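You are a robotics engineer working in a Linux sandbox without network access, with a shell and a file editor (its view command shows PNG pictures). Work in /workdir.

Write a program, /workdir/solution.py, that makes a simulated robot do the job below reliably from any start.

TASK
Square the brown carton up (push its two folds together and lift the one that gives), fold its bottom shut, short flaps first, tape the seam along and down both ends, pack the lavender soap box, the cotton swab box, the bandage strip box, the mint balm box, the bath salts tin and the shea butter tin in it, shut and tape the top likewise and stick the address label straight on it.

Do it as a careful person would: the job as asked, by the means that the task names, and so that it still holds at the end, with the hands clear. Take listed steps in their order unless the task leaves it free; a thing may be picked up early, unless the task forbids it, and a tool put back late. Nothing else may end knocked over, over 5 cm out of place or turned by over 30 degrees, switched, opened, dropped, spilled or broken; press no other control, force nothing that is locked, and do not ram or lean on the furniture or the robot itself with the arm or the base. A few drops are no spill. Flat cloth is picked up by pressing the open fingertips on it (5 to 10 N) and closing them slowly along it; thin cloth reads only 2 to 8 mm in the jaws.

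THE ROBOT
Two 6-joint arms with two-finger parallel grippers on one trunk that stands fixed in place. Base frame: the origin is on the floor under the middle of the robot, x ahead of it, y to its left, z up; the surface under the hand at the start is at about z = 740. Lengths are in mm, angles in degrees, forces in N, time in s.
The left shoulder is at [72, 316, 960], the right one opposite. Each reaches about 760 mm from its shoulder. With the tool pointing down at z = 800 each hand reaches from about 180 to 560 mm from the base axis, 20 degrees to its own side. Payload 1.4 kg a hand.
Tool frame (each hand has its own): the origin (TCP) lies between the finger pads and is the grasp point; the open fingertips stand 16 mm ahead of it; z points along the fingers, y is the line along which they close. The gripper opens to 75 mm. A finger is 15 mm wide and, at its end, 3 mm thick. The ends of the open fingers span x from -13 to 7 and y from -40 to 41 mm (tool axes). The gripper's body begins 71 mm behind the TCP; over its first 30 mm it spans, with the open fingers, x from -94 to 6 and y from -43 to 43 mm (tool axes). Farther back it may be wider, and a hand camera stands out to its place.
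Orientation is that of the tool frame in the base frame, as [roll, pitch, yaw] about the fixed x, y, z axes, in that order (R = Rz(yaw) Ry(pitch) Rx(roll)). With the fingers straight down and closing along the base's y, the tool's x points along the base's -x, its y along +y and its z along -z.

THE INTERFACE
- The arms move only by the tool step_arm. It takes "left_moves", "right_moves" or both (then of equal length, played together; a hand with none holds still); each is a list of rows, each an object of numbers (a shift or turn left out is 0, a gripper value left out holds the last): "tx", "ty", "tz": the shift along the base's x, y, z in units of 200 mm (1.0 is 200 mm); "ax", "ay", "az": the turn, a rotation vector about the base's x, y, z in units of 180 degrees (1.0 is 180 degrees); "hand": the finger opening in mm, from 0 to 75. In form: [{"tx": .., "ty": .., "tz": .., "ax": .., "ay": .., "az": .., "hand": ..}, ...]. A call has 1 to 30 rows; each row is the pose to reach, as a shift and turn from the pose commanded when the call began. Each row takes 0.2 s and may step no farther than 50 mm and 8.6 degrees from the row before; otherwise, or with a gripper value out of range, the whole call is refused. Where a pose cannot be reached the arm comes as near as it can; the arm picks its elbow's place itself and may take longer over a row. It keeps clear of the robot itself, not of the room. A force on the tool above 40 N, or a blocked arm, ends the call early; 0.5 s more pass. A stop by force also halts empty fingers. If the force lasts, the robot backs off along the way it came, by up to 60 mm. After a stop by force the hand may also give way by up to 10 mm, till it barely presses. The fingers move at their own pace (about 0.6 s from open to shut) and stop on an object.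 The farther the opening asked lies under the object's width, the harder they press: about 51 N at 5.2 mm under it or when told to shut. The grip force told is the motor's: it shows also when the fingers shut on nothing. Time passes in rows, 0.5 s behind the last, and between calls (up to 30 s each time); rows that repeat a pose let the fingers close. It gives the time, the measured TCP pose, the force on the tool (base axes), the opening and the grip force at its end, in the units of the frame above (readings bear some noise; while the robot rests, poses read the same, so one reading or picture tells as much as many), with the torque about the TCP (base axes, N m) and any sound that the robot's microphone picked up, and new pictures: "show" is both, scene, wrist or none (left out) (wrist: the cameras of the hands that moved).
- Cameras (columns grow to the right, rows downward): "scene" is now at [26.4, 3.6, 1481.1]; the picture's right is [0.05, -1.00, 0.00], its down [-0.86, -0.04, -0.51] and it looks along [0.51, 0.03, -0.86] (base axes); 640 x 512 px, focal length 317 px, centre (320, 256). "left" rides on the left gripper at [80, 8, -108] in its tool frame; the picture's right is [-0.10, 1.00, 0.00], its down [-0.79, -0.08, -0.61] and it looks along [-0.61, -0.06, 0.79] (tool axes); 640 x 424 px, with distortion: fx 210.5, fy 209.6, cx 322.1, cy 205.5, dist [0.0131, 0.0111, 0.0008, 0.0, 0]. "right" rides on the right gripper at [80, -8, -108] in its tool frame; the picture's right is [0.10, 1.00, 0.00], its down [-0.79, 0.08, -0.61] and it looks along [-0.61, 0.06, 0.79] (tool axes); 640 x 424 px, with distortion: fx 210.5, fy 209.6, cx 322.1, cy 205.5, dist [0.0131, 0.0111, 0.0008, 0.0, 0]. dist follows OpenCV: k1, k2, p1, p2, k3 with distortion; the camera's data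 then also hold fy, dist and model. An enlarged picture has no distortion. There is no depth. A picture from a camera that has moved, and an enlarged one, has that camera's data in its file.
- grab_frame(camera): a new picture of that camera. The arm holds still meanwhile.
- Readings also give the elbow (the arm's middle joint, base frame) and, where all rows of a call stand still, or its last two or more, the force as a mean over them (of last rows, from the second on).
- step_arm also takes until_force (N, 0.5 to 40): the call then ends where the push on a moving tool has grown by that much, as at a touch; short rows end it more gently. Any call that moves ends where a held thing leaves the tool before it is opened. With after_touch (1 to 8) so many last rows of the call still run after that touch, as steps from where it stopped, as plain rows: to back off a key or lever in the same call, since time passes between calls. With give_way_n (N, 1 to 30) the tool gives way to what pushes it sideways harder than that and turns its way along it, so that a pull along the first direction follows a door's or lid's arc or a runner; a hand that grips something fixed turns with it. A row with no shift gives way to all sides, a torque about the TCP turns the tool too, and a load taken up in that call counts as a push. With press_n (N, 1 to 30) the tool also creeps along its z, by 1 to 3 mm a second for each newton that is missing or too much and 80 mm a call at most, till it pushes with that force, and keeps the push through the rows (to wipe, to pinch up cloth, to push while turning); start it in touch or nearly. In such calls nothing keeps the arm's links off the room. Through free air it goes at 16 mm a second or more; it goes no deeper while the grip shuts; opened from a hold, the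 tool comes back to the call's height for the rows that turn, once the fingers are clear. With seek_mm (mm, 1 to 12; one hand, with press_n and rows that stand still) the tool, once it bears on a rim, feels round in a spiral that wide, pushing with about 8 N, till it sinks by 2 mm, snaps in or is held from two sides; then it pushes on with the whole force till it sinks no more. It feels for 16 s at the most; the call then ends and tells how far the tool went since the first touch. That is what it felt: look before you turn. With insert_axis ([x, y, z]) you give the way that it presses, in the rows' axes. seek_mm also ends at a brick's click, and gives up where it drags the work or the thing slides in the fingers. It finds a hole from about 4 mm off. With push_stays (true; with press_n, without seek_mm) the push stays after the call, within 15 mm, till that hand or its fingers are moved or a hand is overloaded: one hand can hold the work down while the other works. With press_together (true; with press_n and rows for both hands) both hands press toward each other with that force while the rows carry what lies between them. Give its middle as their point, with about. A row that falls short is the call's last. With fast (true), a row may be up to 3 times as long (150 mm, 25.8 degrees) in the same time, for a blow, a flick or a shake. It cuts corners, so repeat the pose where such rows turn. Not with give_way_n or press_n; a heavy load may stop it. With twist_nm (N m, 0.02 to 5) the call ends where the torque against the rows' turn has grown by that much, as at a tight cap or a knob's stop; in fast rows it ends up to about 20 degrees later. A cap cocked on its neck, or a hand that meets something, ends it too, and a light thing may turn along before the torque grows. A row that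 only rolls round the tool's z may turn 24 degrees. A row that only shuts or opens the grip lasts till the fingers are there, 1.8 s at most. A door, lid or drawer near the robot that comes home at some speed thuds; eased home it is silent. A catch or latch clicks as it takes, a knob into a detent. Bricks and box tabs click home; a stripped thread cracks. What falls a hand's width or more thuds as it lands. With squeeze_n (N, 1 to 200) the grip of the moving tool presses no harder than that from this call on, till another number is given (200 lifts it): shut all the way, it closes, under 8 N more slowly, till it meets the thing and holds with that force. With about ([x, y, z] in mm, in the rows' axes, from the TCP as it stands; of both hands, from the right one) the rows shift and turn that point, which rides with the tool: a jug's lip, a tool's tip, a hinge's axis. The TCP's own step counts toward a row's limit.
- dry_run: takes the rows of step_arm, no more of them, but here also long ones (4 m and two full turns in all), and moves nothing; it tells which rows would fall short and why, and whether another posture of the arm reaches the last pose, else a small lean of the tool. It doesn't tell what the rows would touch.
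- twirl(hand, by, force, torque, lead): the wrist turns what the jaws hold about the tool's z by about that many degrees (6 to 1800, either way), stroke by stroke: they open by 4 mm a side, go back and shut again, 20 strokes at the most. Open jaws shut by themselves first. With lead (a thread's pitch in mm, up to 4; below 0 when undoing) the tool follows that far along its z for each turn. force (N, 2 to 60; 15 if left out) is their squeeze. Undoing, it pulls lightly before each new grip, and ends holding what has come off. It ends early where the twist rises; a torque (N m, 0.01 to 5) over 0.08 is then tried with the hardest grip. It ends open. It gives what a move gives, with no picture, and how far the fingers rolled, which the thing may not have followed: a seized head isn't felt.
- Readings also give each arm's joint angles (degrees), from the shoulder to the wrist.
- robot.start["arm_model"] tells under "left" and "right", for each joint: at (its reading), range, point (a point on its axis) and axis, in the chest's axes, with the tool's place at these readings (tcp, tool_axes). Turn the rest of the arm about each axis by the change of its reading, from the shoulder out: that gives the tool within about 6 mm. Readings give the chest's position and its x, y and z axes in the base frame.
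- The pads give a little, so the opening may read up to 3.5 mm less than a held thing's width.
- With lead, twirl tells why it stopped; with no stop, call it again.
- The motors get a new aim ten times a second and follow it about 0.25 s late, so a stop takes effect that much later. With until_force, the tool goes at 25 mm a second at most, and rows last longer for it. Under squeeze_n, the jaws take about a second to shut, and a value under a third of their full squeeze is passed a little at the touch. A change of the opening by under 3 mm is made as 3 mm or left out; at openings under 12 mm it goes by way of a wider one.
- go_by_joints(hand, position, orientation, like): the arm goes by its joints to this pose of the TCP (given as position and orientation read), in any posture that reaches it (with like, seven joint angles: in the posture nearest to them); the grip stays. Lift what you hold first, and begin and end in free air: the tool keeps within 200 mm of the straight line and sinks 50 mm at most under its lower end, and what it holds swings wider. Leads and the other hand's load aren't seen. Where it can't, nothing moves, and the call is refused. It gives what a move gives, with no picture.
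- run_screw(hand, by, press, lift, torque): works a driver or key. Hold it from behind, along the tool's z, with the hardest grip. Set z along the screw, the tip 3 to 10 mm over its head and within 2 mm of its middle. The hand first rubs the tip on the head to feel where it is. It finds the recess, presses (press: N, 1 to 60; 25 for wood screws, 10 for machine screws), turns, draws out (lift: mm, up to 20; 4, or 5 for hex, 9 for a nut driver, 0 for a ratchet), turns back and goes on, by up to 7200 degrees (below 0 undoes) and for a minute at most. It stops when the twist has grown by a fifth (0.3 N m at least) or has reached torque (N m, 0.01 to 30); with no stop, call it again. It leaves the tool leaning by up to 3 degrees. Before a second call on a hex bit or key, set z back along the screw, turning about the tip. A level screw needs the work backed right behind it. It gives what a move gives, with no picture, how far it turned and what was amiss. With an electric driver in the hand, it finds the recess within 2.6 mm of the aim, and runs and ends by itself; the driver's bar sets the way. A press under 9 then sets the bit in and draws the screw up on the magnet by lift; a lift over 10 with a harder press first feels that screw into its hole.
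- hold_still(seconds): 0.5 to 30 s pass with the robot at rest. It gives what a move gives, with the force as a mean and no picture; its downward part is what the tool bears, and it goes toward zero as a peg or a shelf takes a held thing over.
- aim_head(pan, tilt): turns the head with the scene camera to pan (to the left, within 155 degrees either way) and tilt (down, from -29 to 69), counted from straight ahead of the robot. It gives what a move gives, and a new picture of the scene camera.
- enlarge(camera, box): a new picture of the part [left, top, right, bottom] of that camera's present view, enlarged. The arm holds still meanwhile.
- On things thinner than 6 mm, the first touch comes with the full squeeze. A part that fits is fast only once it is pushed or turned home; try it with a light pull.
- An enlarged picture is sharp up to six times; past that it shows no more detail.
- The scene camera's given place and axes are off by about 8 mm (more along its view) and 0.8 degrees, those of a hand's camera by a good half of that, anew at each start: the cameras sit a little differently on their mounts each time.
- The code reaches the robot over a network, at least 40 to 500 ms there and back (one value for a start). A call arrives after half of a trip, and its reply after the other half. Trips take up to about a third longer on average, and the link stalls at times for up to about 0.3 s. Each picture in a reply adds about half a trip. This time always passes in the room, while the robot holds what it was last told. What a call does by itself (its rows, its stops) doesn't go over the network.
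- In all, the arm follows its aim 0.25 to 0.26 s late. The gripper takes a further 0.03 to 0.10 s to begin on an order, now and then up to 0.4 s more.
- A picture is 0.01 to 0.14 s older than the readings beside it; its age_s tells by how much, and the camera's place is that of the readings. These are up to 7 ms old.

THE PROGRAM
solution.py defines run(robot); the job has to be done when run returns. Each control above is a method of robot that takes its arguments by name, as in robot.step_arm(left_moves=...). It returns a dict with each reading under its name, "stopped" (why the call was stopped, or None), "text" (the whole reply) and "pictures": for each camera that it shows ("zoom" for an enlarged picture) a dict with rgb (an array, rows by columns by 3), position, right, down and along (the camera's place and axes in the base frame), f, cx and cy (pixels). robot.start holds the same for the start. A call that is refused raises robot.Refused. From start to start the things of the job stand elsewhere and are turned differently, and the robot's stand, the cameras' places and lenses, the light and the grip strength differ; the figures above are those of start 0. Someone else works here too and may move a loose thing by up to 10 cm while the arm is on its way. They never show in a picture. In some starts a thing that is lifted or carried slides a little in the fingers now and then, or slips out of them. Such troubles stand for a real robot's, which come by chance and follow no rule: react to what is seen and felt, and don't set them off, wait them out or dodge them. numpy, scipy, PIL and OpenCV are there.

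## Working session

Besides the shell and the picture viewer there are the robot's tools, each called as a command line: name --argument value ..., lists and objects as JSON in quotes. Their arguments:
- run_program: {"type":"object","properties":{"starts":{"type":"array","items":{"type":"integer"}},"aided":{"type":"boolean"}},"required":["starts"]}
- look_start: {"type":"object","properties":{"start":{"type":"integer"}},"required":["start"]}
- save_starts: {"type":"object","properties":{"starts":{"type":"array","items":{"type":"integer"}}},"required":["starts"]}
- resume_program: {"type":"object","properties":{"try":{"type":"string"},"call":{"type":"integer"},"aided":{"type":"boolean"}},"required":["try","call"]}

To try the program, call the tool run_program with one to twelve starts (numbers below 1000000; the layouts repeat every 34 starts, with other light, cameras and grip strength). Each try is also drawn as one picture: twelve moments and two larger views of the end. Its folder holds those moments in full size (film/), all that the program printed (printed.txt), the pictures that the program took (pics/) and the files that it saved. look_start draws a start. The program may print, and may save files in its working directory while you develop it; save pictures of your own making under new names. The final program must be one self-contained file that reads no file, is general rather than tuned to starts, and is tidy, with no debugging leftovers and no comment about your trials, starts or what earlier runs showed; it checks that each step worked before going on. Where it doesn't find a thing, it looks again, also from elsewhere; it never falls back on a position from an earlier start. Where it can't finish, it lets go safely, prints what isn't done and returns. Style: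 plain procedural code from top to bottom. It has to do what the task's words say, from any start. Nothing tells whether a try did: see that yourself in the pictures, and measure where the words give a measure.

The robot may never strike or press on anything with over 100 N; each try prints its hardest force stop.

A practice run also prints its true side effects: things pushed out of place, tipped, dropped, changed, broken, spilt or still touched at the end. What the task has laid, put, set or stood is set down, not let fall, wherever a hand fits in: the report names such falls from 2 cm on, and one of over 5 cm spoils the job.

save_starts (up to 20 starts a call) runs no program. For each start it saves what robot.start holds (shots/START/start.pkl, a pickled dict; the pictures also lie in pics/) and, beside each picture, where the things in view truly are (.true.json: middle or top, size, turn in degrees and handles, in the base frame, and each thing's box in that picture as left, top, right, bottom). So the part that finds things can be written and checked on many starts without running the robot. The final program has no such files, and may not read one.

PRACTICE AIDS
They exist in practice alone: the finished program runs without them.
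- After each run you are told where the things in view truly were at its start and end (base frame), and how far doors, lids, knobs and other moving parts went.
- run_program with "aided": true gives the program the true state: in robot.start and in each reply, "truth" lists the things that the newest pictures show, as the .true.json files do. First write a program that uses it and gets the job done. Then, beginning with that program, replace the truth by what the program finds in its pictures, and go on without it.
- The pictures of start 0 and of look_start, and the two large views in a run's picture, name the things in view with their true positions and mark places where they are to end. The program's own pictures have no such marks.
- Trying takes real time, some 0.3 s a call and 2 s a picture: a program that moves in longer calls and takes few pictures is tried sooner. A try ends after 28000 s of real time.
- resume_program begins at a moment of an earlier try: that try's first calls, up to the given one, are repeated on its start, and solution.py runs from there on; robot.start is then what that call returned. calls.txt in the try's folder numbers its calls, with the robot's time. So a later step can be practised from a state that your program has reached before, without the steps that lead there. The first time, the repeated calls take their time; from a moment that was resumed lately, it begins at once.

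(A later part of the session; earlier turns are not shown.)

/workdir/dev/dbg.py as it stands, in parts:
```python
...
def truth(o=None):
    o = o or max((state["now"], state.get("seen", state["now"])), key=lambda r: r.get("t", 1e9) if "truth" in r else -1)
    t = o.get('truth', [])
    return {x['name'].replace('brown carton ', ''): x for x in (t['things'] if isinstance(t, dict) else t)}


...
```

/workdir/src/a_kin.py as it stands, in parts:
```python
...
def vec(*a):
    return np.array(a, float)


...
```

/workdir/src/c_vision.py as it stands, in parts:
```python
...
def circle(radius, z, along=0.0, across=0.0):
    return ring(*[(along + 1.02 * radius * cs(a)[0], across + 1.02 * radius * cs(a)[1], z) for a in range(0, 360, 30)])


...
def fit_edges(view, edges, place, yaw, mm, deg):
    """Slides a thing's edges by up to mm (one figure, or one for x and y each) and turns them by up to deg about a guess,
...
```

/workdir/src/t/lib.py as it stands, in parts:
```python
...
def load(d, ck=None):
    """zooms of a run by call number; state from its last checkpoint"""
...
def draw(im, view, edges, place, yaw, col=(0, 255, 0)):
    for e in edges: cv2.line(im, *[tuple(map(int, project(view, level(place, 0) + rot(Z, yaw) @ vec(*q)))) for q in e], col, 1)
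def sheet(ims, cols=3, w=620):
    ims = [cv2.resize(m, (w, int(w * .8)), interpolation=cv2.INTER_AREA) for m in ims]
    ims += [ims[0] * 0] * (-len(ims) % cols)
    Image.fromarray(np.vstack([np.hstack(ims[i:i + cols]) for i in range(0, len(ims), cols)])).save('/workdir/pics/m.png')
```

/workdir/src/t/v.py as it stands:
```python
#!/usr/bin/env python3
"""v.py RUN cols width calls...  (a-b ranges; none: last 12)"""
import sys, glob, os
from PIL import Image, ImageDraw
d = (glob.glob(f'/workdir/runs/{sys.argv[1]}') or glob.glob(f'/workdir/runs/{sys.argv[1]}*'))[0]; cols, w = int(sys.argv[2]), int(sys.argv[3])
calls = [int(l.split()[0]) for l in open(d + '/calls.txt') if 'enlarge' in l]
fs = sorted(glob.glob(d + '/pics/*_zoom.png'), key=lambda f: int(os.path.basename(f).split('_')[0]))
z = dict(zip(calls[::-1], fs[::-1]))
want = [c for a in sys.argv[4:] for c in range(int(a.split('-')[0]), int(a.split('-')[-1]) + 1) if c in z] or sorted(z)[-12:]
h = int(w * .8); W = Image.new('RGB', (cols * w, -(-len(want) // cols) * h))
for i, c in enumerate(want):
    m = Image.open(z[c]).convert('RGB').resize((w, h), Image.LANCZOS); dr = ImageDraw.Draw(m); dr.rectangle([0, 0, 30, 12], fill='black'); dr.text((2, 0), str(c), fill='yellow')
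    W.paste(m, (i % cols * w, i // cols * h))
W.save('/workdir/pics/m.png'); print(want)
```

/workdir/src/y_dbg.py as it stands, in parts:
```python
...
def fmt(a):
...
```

View /workdir/pics/m.png

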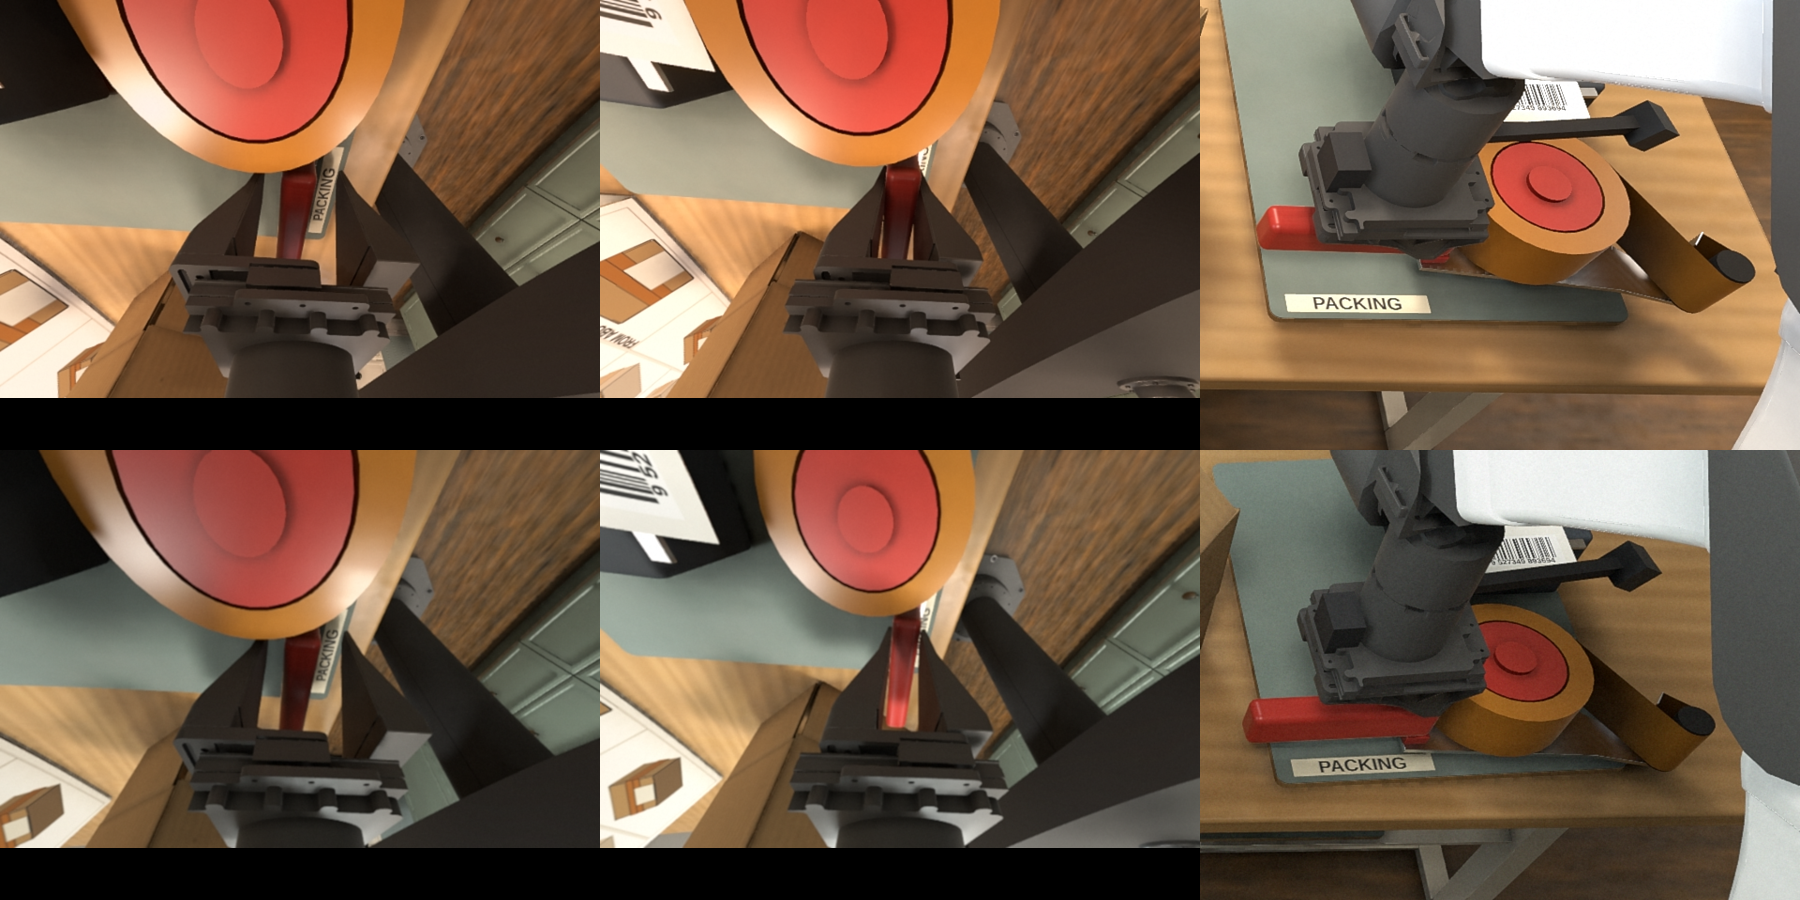

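```bash
cd /workdir; sed -n '/stage 12/,$p' runs/079_start26/log.txt | cut -c1-170 | grep -v "saw (98\| in c\["; echo; sed -n '/stage 12/,/stage 13/p' runs/079_start21/log.txt | cut -c1-200 | grep -v "saw \| in c\["
```

```text
#281 == stage 12 packing t=605
#282   saw lavender soap box [745.3 419.9] 34.4 score 0.78 0.81 err [-0.7 -1.1] 0.4
#283   saw cotton swab box [654.8 359.4] 33.9 score 0.77 0.77 err [-0.2 0.4] -0.1
#284   saw bandage strip box [698.4 491] 34.4 score 0.78 0.36 err [-0.6 0] 0.4
#285   saw mint balm box [607.8 430.3] 34.3 score 0.74 0.69 err [0.8 0.3] 0.3
#286   saw bath salts tin [652.5 556.5] 0.0 score 0.68 0.56 err [-1.5 -1.5] -34.0
#287   saw shea butter tin [561.3 494.8] 0.0 score 0.68 0.47 err [-1.7 -1.2] -34.0
#287 packing cotton swab box 35 33.90
#289   saw cotton swab box [654.9 359.5] 33.9 score 0.67 0.51 err [-0.1 0.5] -0.1
#291 gripped  | l p[648 353 774] e[-1 -1 2] a[-0 -0 -0] F[-0 -0 1] g49
#295 in  | l p[452 69 787] e[-1 -1 0] a[0 0 -1] F[0 0 1] g49
#300   in: cott[72 43 14]3/0
#300 packing mint balm box 35 34.34
#302   saw mint balm box [607.9 430.3] 33.8 score 0.66 0.64 err [0.9 0.3] -0.2
#304 gripped  | l p[598 424 774] e[-0 -0 1] a[-0 -0 -0] F[-1 0 1] g39
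#307 in  | l p[509 171 785] e[-1 -1 0] a[0 -0 -0] F[0 -0 1] g39
#312   in: cott[72 43 14]3/0 mint[-70 43 16]3/0
#312 packing bandage strip box 50 34.36
#314   saw bandage strip box [699.7 491.4] 34.4 score 0.71 0.54 err [0.7 0.4] 0.4
#316 gripped  | l p[692 486 773] e[-0 -1 -0] a[0 -0 -1] F[-2 -0 0] g44
#320 in  | l p[403 86 780] e[1 0 -1] a[0 0 -1] F[-0 1 2] g44
#325   in: cott[72 43 14]3/0 band[73 -21 12]1/0 mint[-70 43 16]3/0
#325 packing shea butter tin -7 140.00
#327   saw shea butter tin [618.4 479.4] 0.0 score 0.64 0.50 err [-2.6 -0.6] -34.0
#331   saw shea butter tin [649.3 470.2] 0.0 score 0.67 0.47 err [-0.7 -0.8] -36.0
#334 drawn  | l p[636 355 767] e[2 -1 0] a[-0 0 -0] F[4 -0 -1] g0
#337   saw lavender soap box [743.2 419] 33.8 score 0.68 0.86 err [0.2 0] -0.2
#340 drawn  | l p[636 356 767] e[2 -1 1] a[-0 0 -0] F[6 -0 -2] g0
#343   saw lavender soap box [740.1 416.7] 35.0 score 0.66 0.86 err [0.1 -0.3] 0.0
#346 drawn  | l p[635 355 768] e[1 -2 -1] a[-0 0 -0] F[4 -0 -1] g0
#349   saw lavender soap box [714 381.6] 121.5 score 0.46 0.59 err [19 -3.4] -80.5
#350   saw lavender soap box [722.3 400] 31.2 score 0.49 0.79 err [27.3 15] 9.2
#352   saw lavender soap box [723.2 398.3] 29.4 score 0.52 0.78 err [28.2 13.3] 7.4
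#355   saw lavender soap box [731.9 406.9] 31.8 score 0.51 0.83 err [36.9 21.9] 9.8
#357 END c[514 103 790] y-115.0 t90 btf=1 ltf=1
#357 END [569 -335 824] y-86.0 t0 [436 -273 778] y-85.0 t0

#251 == stage 12 packing t=602
#257 packing lavender soap box 35 58.98
#261 gripped  | l p[578 433 773] e[-1 -1 1] a[-0 -0 -0] F[0 0 1] g50
#265 in  | l p[395 56 785] e[-1 1 0] a[0 0 -0] F[1 1 1] g50
#270   in: lave[72 43 13]4/0
#270 packing bandage strip box 35 59.36
#274 gripped  | l p[504 476 773] e[-1 0 1] a[-0 0 -0] F[-0 -0 -0] g44
#277 in  | l p[453 154 785] e[-2 -0 2] a[0 -0 0] F[-3 -1 6] g44
#282   in: lave[73 43 13]4/0 band[-64 46 12]0/0
#282 packing bath salts tin 0 -0.00
#286 gripped  | l p[439 525 783] e[0 0 1] a[0 0 0] F[5 2 2] g44
#289 in  | l p[426 99 793] e[-3 0 -0] a[0 1 0] F[0 1 1] g44
#294   in: lave[73 43 13]4/0 band[-63 47 12]0/0 bath[12 49 20]56/0
#294 packing shea butter tin 0 -0.00
#298 gripped  | l p[384 429 774] e[-0 -1 1] a[0 -0 -0] F[4 1 4] g49
#301 in  | l p[375 128 781] e[-1 -1 2] a[-0 0 -0] F[-0 0 0] g49
#306   in: lave[72 44 13]4/0 band[-65 47 12]0/0 bath[12 49 20]56/0 shea[10 -20 13]58/0
#309 drawn  | l p[569 434 794] e[-5 -5 3] a[-1 1 0] F[-6 -3 5] g0
#312 packing cotton swab box 35 55.59
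#316 gripped  | l p[578 430 772] e[-1 -0 0] a[-0 -0 -0] F[1 1 -0] g49
#320 in  | l p[347 77 783] e[1 0 4] a[0 -0 0] F[2 2 8] g49
#325   in: lave[73 43 13]4/0 cott[72 -19 28]2/24 band[-65 47 12]0/0 bath[12 49 20]56/0 shea[10 -20 13]58/0
#325 packing mint balm box 28 59.34
#329 gripped  | l p[449 381 775] e[-1 -0 2] a[-0 -0 -0] F[-0 1 2] g39
#332 in  | l p[403 181 780] e[-1 -2 1] a[-0 0 0] F[-1 -0 0] g39
#337   in: lave[73 43 13]4/0 cott[72 -19 28]2/24 band[-65 47 12]0/0 mint[-70 -21 16]1/0 bath[12 49 20]56/0 shea[10 -20 13]58/0
#338 == stage 13 carrying t=844
```

```bash
cd /workdir; sed -n '/stage 9/,/stage 12/p' runs/079_start26/log.txt | cut -c1-200; for s in 13 19 22 4; do grep " in: " runs/079_start$s/log.txt | tail -1; done; python3 - <<'E'
import pickle
log=pickle.load(open('/workdir/runs/079_start26/truth.pkl','rb')); last=None
for c,t in log.items():
    x=[t[k]['centre'] for k in ('address label','label feeder') if k in t]
    if x and x!=last and c>150: print(c,x,end='; '); last=x
E
```

```text
#242 == stage 9 returning t=512
#249   saw red tape gun [435 -273.5] -84.6 score 0.73 1.00 err [-1 -0.5] 0.4
#250 == stage 10 tipping t=530
#251   saw (172, (90, 90)) [475.1 24.5] -27.7 score 0.57 err [2.9 -0.7] 0.3
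#254 twisted  | l p[441 194 899] e[-9 7 -2] a[2 2 0] F[-6 4 2] g0 | r p[485 -39 897] e[4 -15 -4] a[-3 -0 -2] F[5 -2 -1] g0
#258   saw (172, (90, 90)) [468.6 79.1] -78.2 score 0.63 err [2.2 -4.5] -0.2
#258 goal [470 78.4 740] -79.18
#260 squeezed  | l p[392 193 873] e[-0 1 -1] a[-1 -0 0] F[-3 9 2] g40 | r p[445 -57 877] e[3 -5 4] a[0 -0 -0] F[0 -9 3] g40
#261 squeezed c[395 64 864] y-77.0 t90 lw=88 rbf=90 lbf=90 ltf=1 rtf=0 fbf=90
#263 down  | l p[452 210 872] e[-1 1 6] a[-1 -0 1] F[-6 5 4] g40 | r p[509 -37 873] e[7 -6 7] a[1 0 -1] F[-4 -8 3] g40
#264 down c[470 85 896] y-78.0 t179 lw=88 lbf=90 ltf=1 rtf=0 fbf=90 bbf=90
#268   saw one end shut [431.5 75.5] -77.1 score 0.64 err [-1.3 -1.8] 0.9
#268 goal [435 78.4 740] -78.19
#269 == stage 11 standing upright t=577
#271 at flap  | l p[365 75 896] e[1 -0 -2] a[0 1 0] F[-1 0 2] g50
#272 gripped  | l p[367 74 906] e[3 -1 8] a[0 -2 -0] F[1 -1 -2] g3
#273 gripped c[469 85 896] y-77.0 t180 ftf=-11 ltf=1 rtf=0 fbf=90 btf=1 lw=88 lbf=90
#275 down  | l p[506 125 893] e[-1 -1 6] a[-0 -0 -1] F[-2 2 8] g3
#276 down c[504 116 790] y-112.0 t90 ftf=5 ltf=1 rtf=0 btf=1 fbf=90 lw=88 lbf=90
#280   saw (98, (0, 0)) [432.8 139.9] -112.0 score 0.60 err [-1.7 -4.2] -0.0
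#280 goal [435.9 147.9 740] -112.03
#281 == stage 12 packing t=605
#346   in: lave[66 41 13]2/0 cott[-61 42 14]1/0 band[69 -17 12]0/0 mint[-66 -21 16]1/0 bath[6 46 20]-48/0 shea[5 -19 13]-47/0
#351   in: lave[65 41 13]-1/0 cott[-64 41 14]2/0 band[68 -18 12]1/0 mint[-67 -20 16]1/0 bath[6 45 20]-57/0 shea[3 -19 13]-59/0
#352   in: lave[70 43 13]-1/0 cott[-65 42 14]1/0 band[68 -17 12]0/0 mint[-69 -21 16]0/0 bath[4 48 20]-12/0 shea[-1 -20 13]6/0
#400   in: lave[65 39 13]0/0 cott[-65 42 14]2/0 band[72 -22 12]1/0 mint[-65 -21 16]0/0 bath[5 46 20]-71/0 shea[10 -21 13]-71/0
151 [[569.0, -335.0, 824.0]]; 175 [[569.0, -335.0, 824.0], [595.0, -333.0, 786.0]]; 177 [[569.0, -335.0, 824.0]]; 179 [[569.0, -335.0, 824.0], [595.0, -333.0, 786.0]]; 189 [[569.0, -335.0, 824.0]]; 191 [[569.0, -335.0, 824.0], [595.0, -333.0, 786.0]]; 201 [[569.0, -335.0, 824.0]]; 
```

```bash
cd /workdir/src; python3 t/v.py 079_start26 3 600 252 255 327 337 343 349
```

```text
[327, 337, 343, 349]
```

View /workdir/pics/m.png

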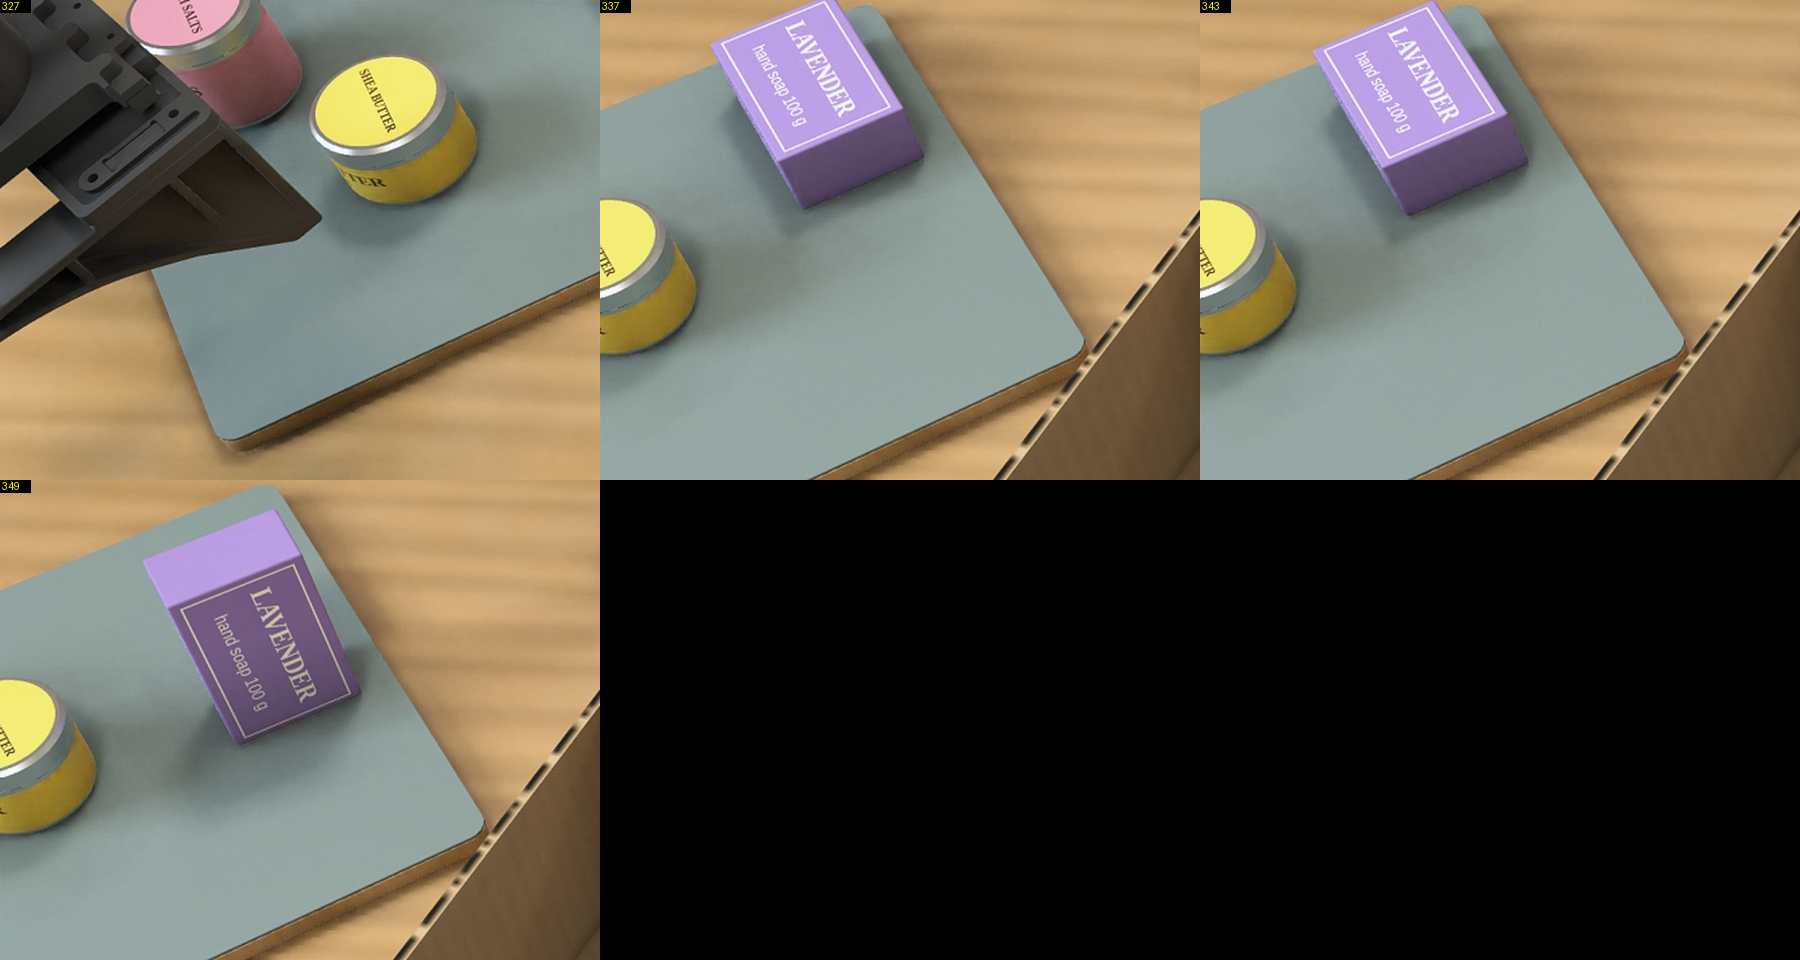

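```bash
cd /workdir; sed -n '/stage 0/,/stage 4/p' runs/079_start26/log.txt | cut -c1-200;  python3 - <<'E'
import pickle
log=pickle.load(open('/workdir/runs/079_start26/truth.pkl','rb')); last=None
for c,t in log.items():
    x=[t[k]['centre'] for k in ('address label','red tape gun') if k in t]
    if x and x!=last and c<150: print(c,x,end='; '); last=x
E
grep -c "stage" runs/079_start*/log.txt; grep "stage 1 " runs/079_start*/log.txt
```

```text
#0 == stage 0 calibrating t=0
#52 errors [0.6 -2.1 2.7 0.2 -0.2 0.6] [0.2 0.5 0 -2.8 0 1.1 -9.1 3.7 -2.6 -0.1 -1.1 -0 0.7] [-0.3 0.6 0.7 0.6 -0.8 -2.3 6.3 -1.7 -2.6 0.1 -1.2 -0 0.7] [658.2 350.3 1208] 27
#53 == stage 1 finding the things t=78
#55   saw address label [565.4 -317.1] -85.8 score 0.90 err [-0.6 -0.1] 0.2
#56   saw address label [565.9 -317.1] -85.8 score 0.87 err [-0.1 -0.1] 0.2
#57   saw red tape gun [530.1 -192.9] 3.5 score 0.73 1.00
#58 == stage 2 squaring the carton up t=82
#59   saw flat [492.5 77] -85.4 score 0.50 err [1.8 0.7] -0.4
#61 hover c[484 153 742] y-85.0 t0 lw=2 lbf=0 bbf=0 fbf=0 ltf=0 btf=0
#63 dragged  | l p[462 201 762] e[-3 -12 12] a[-4 1 1] F[-3 -3 6] g0 | r p[467 -1 765] e[4 2 9] a[2 -0 -0] F[2 -4 7] g0
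#66   saw flat [489.5 100.9] -88.0 score 0.51 err [2.8 0.9] 0.0
#68 down  | l p[481 305 754] e[-2 -4 8] a[-2 1 0] F[-0 0 9] g0 | r p[496 -104 759] e[-0 -1 1] a[-0 -0 0] F[-5 -2 1] g0
#70 squeezed  | l p[481 295 756] e[2 59 -21] a[16 -3 -4] F[-7 26 7] g0 | r p[493 -67 763] e[-1 -72 -19] a[-19 -1 1] F[-1 -26 2] g0
#71 9  | l p[481 295 756] e[2 59 -21] a[16 -3 -4] F[-5 26 6] g0 | r p[493 -66 781] e[-1 -73 -22] a[-19 -0 1] F[2 -25 -0] g0
#72 9 c[483 187 749] y-88.0 t3 lw=2 lbf=0 ltf=0 btf=0 fbf=0
#73 68  | l p[481 305 754] e[-1 13 1] a[3 -0 -2] F[-3 7 8] g0 | r p[486 -45 876] e[-5 -66 -12] a[-16 1 -0] F[7 -22 9] g0
#74 68 lw=2 lbf=-0 ltf=0 rbf=-0 fbf=1 ftf=0
#75   !! stopped in row 15 (left hand): the force on the tool passed its limit at 46 N (the readings are from after the stop); the commanded pose is now the me 
#76   !! stopped in row 10 (left hand): the force on the tool passed its limit at 41 N (the readings are from after the stop); the commanded pose is now the me 
#77 135  | l p[481 230 753] e[0 0 0] a[-0 -0 0] F[0 2 2] g0 | r p[490 32 844] e[0 -1 2] a[0 -0 0] F[2 1 1] g0
#78 135 c[483 110 742] y-88.0 t0 lw=2 lbf=-0 ltf=-0 btf=0 bbf=-0 fbf=0
#83 shear 30 [31.9 31.4 32 31.7 36.3 35.5] c[484 109 742] y-88.0 t0 
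#83   saw tube [479.1 26] -85.5 score 0.36 err [-4.9 -83] 2.5
#84   saw flat [489.5 33.5] -88.0 score 0.55 err [2.8 1.5] 0.0
#86 hover c[484 109 742] y-88.0 t0 lw=2 lbf=-0 bbf=-0 fbf=0 ltf=-0 btf=0
#88 dragged  | l p[463 198 762] e[-4 -15 12] a[-5 1 1] F[-4 -2 9] g0 | r p[465 -1 765] e[0 2 9] a[1 0 0] F[4 -3 6] g0
#91   saw flat [489.5 99.2] -89.7 score 0.50
#93 down  | l p[489 301 754] e[-1 -7 8] a[-2 1 0] F[1 1 10] g0 | r p[492 -106 761] e[1 -1 3] a[-1 -0 0] F[-4 -1 1] g0
#95 squeezed  | l p[488 292 755] e[5 58 -21] a[16 -3 -4] F[-1 27 9] g0 | r p[489 -70 762] e[-4 -73 -21] a[-19 -1 1] F[-2 -26 0] g0
#96 9  | l p[488 292 756] e[5 59 -21] a[16 -3 -4] F[-1 28 10] g0 | r p[488 -68 781] e[-4 -73 -22] a[-19 -1 1] F[2 -23 1] g0
#97 9 c[484 184 742] y-90.0 t0 lw=10 ltf=-0 lbf=-0 rbf=1 btf=0 bbf=-0
#98 68  | l p[489 299 755] e[0 8 2] a[2 -0 -1] F[-3 5 8] g0 | r p[490 12 887] e[1 -7 -1] a[-2 -0 -0] F[-2 -3 -0] g0
#99 68 c[485 181 744] y-89.0 t1 lw=70 ltf=-0 lbf=-0 rtf=0 rbf=1
#102 135  | l p[489 185 757] e[1 5 -9] a[3 -0 0] F[-2 3 -5] g0 | r p[485 22 857] e[-3 -10 14] a[-0 1 0] F[4 -7 18] g0
#103 135 c[483 55 750] y-90.0 t5 lw=135 rtf=0 ltf=4 rbf=1 lbf=-0
#108 shear 0 [64.9 69.4 71.3 63.4 60.6 43] c[484 62 742] y-90.0 t0 lbf=-0
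#108   saw tube [484.3 66.2] -90.4 score 0.71 err [0.3 4.2] -0.4
#109 == stage 3 standing it bottom up t=237
#111 at flap  | l p[384 83 896] e[0 1 -2] a[1 0 -0] F[-1 0 3] g50
#112 gripped  | l p[386 80 907] e[2 -2 9] a[0 -2 -0] F[0 0 2] g3
#113 gripped c[482 62 743] y-90.0 t2 bbf=-10 lbf=-0 rbf=1 lw=91 fbf=0
#115 down  | l p[536 57 967] e[1 -5 8] a[-1 -1 -0] F[-6 1 4] g3
#116 down c[398 -5 864] y-66.0 t90 bbf=3 lbf=-0 rbf=1 fbf=0 lw=85
#120   saw (172, (0, 0)) [470.5 22] -67.5 score 0.74 err [4 -3.5] -1.5
#120 goal [470 24.9 740] -66 c[398 -5 864] y-66.0 t90 
#121 == stage 4 creasing t=264
2 [[566.0, -317.0, 824.0]]; 10 [[566.0, -317.0, 824.0], [529.0, -193.0, 778.0]]; 14 [[566.0, -317.0, 824.0]]; 16 [[566.0, -317.0, 824.0], [529.0, -193.0, 778.0]]; 20 [[566.0, -317.0, 824.0]]; 29 [[566.0, -317.0, 824.0], [529.0, -193.0, 778.0]]; 37 [[566.0, -317.0, 824.0]]; 43 [[566.0, -317.0, 824.0], [529.0, -193.0, 778.0]]; 47 [[566.0, -317.0, 824.0]]; 49 [[566.0, -317.0, 824.0], [529.0, -193.0, 778.0]]; 54 [[566.0, -317.0, 824.0]]; 72 [[566.0, -317.0, 824.0], [529.0, -193.0, 778.0]]; 74 [[566.0, -317.0, 824.0]]; 78 [[569.0, -334.0, 824.0]]; 83 [[569.0, -335.0, 824.0]]; runs/079_start1/log.txt:12
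runs/079_start13/log.txt:22
runs/079_start19/log.txt:22
runs/079_start21/log.txt:22
runs/079_start22/log.txt:22
runs/079_start26/log.txt:13
runs/079_start4/log.txt:22
runs/079_start9/log.txt:10
runs/079_start1/log.txt:#53 == stage 1 finding the things t=81
runs/079_start13/log.txt:#53 == stage 1 finding the things t=79
runs/079_start19/log.txt:#53 == stage 1 finding the things t=80
runs/079_start21/log.txt:#53 == stage 1 finding the things t=96
runs/079_start22/log.txt:#53 == stage 1 finding the things t=77
runs/079_start26/log.txt:#53 == stage 1 finding the things t=78
runs/079_start4/log.txt:#103 == stage 1 finding the things t=177
runs/079_start9/log.txt:#103 == stage 1 finding the things t=171
```

```bash
cd /workdir; for s in 13 19 22 1 9 21 4; do echo $s $(grep -m1 "^#[0-9]* down" runs/079_start$s/log.txt | sed 's/a\[[^]]*\]//g; s/g0//g') $(grep -m1 "squeezed  |" runs/079_start$s/log.txt | sed 's/a\[[^]]*\]//g; s/e\[[^]]*\]//g; s/g0//g') $(grep -m1 " 9 c" runs/079_start$s/log.txt | grep -o "t[0-9]* \|lw=[0-9]*") $(grep -c "shear" runs/079_start$s/log.txt); done; grep "errors" runs/079_start{13,19,21,22}/log.txt | cut -c1-220
```

```text
13 #68 down | l p[456 119 753] e[-1 -5 7] F[2 1 10] | r p[445 -289 761] e[0 0 3] F[-0 -0 3] #70 squeezed | l p[454 110 756] F[6 24 5] | r p[441 -254 761] F[-5 -24 1] t0 lw=10 1
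19 #82 down | l p[436 146 753] e[-1 -5 6] F[3 -0 7] | r p[408 -262 760] e[-2 0 2] F[0 0 1] #84 squeezed | l p[434 137 756] F[8 22 3] | r p[410 -229 761] F[-5 -25 1] t0 lw=10 1
22 #68 down | l p[440 248 753] e[-1 -4 6] F[-2 -0 9] | r p[418 -161 759] e[0 -0 1] F[-2 -1 2] #70 squeezed | l p[439 238 755] F[-2 26 7] | r p[421 -126 761] F[3 -24 -1] t0 lw=10 1
1 #68 down | l p[490 223 753] e[-1 -4 7] F[3 0 8] | r p[489 -187 759] e[-0 -1 1] F[0 -0 1] #70 squeezed | l p[488 212 755] F[-2 26 6] | r p[488 -149 762] F[-3 -26 2] t3 lw=2 1
9 #118 down | l p[501 249 753] e[-1 -3 7] F[-3 0 8] | r p[476 -161 759] e[-1 -1 1] F[-4 -1 2] #120 squeezed | l p[498 238 755] F[6 26 7] | r p[474 -123 762] F[2 -24 0] t0 lw=9 1
21 #68 down | l p[496 291 753] e[-2 -4 7] F[-2 0 7] | r p[495 -119 759] e[1 -1 2] F[0 -1 2] #70 squeezed | l p[495 279 754] F[-1 25 5] | r p[489 -83 761] F[6 -23 2] t0 lw=9 1
4 #118 down | l p[481 128 754] e[-0 -6 8] F[3 0 10] | r p[504 -281 759] e[-1 -1 1] F[2 -0 -0] #120 squeezed | l p[481 118 757] F[5 24 8] | r p[501 -242 761] F[-6 -25 1] t0 lw=9 1
runs/079_start13/log.txt:#52 errors [-5.4 3.5 11 1 -0.8 0.7] [0.2 1 0.2 2.5 0.6 -2.3 9.7 -1.9 -3.3 -0.4 -1.1 -0 0.7] [0.2 0.6 0.2 -0.1 1.3 -4.6 1.7 1.3 -2.9 0.1 -1 0 0.7] [504.2 198.3 1101.1] 26
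runs/079_start19/log.txt:#52 errors [0.8 -0.4 1.1 -0.2 -0.3 0.4] [0 0.9 0.3 0.6 0.4 -1 2.6 1 -3.2 0 -1.3 -0 0.7] [0.4 0.8 0.3 -1.1 1.6 2.3 -4.5 -0.9 -1.9 0.1 -1.2 0 0.6] [508.5 198.3 1058.3] 25
runs/079_start21/log.txt:#52 errors [0.1 0.2 -9 -0.3 0 0.7] [-0.3 1.1 -0.2 -1.3 -0.8 1.7 -1.4 2.5 -2.5 0 -1.3 0 0.8] [0.3 0.8 0.6 -1.6 1.3 1.8 1.1 -2.7 -2.8 0.2 -1.3 0 0.7] [657.1 302.6 1158.7] 28
runs/079_start22/log.txt:#52 errors [-4 -4.6 1.5 -0.1 0.7 -0.4] [-0.3 1 -0.1 0.5 -0.8 2.9 -0.3 4.3 -3 -0.1 -1.1 0 0.7] [-1.1 0.5 0.3 4.2 -2.1 0.8 14.9 -1.2 -3.1 -0 -0.9 -0 0.7] [608.1 198.6 1057.1] 26
```

```bash
cd /workdir/src; cat ../runs/080_start1/pics/$(ls ../runs/080_start1/pics | grep right.json | tail -1); cat > t/w1.py <<'E'
exec(open('/workdir/src/t/lib.py').read())
ims=[]
for f in sorted(glob.glob('/workdir/runs/080_start1/pics/*_right.png'))[-4:]+sorted(glob.glob('/workdir/runs/081_start9/pics/*_right.png'))[-4:]:
    p=json.load(open(f[:-3]+'json')); B=np.column_stack([X,-Z,Y])
    view=dict(rgb=np.array(Image.open(f).convert('RGB')),f=p['f'],cx=p['cx'],cy=p['cy'],eye=vec(80,-8,-108)@B,axes=B.T@np.column_stack([[0.10,1,0],[-0.79,0.08,-0.61],[-0.61,0.06,0.79]]))
    edges=np.array([e for r in (36,52) for e in circle(r,28,77,-27)[3:9]])[...,[0,2,1]]
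    t=time.time(); pl,_,sc=fit_edges(view,edges,vec(0,-12,0),0,vec(18,28),0); print(fmt(pl),sc,time.time()-t)
    im=view['rgb'].copy(); draw(im,view,edges,pl,0); ims.append(im)
sheet(ims,4,450)
E
python3 t/w1.py
```

```text
{"position": [388.2, -385.4, 1069.7], "right": [-0.9964, -0.0844, 0.0082], "down": [-0.0604, 0.774, 0.6302], "along": [-0.0595, 0.6275, -0.7763], "f": 210.5, "cx": 322.1, "cy": 205.5, "fy": 209.6, "dist": [0.0131, 0.0111, 0.0008, 0.0, 0], "model": "radial", "age_s": 0.036}[3.7 0.2 0] 0.8040018677711487 0.019285917282104492
[1.3 -3.2 0] 0.8094351887702942 0.014010906219482422
[1.4 -9.4 0] 0.8214778304100037 0.014743566513061523
[1.4 -9.4 0] 0.8011894822120667 0.01532292366027832
[-2.4 5.1 0] 0.7998755574226379 0.012847185134887695
[-7.5 -1.9 0] 0.5980793833732605 0.014744758605957031
[-17.4 -43.8 0] 0.6491560339927673 0.016883134841918945
[3.3 -5.4 0] 0.47779765725135803 0.015236377716064453
```

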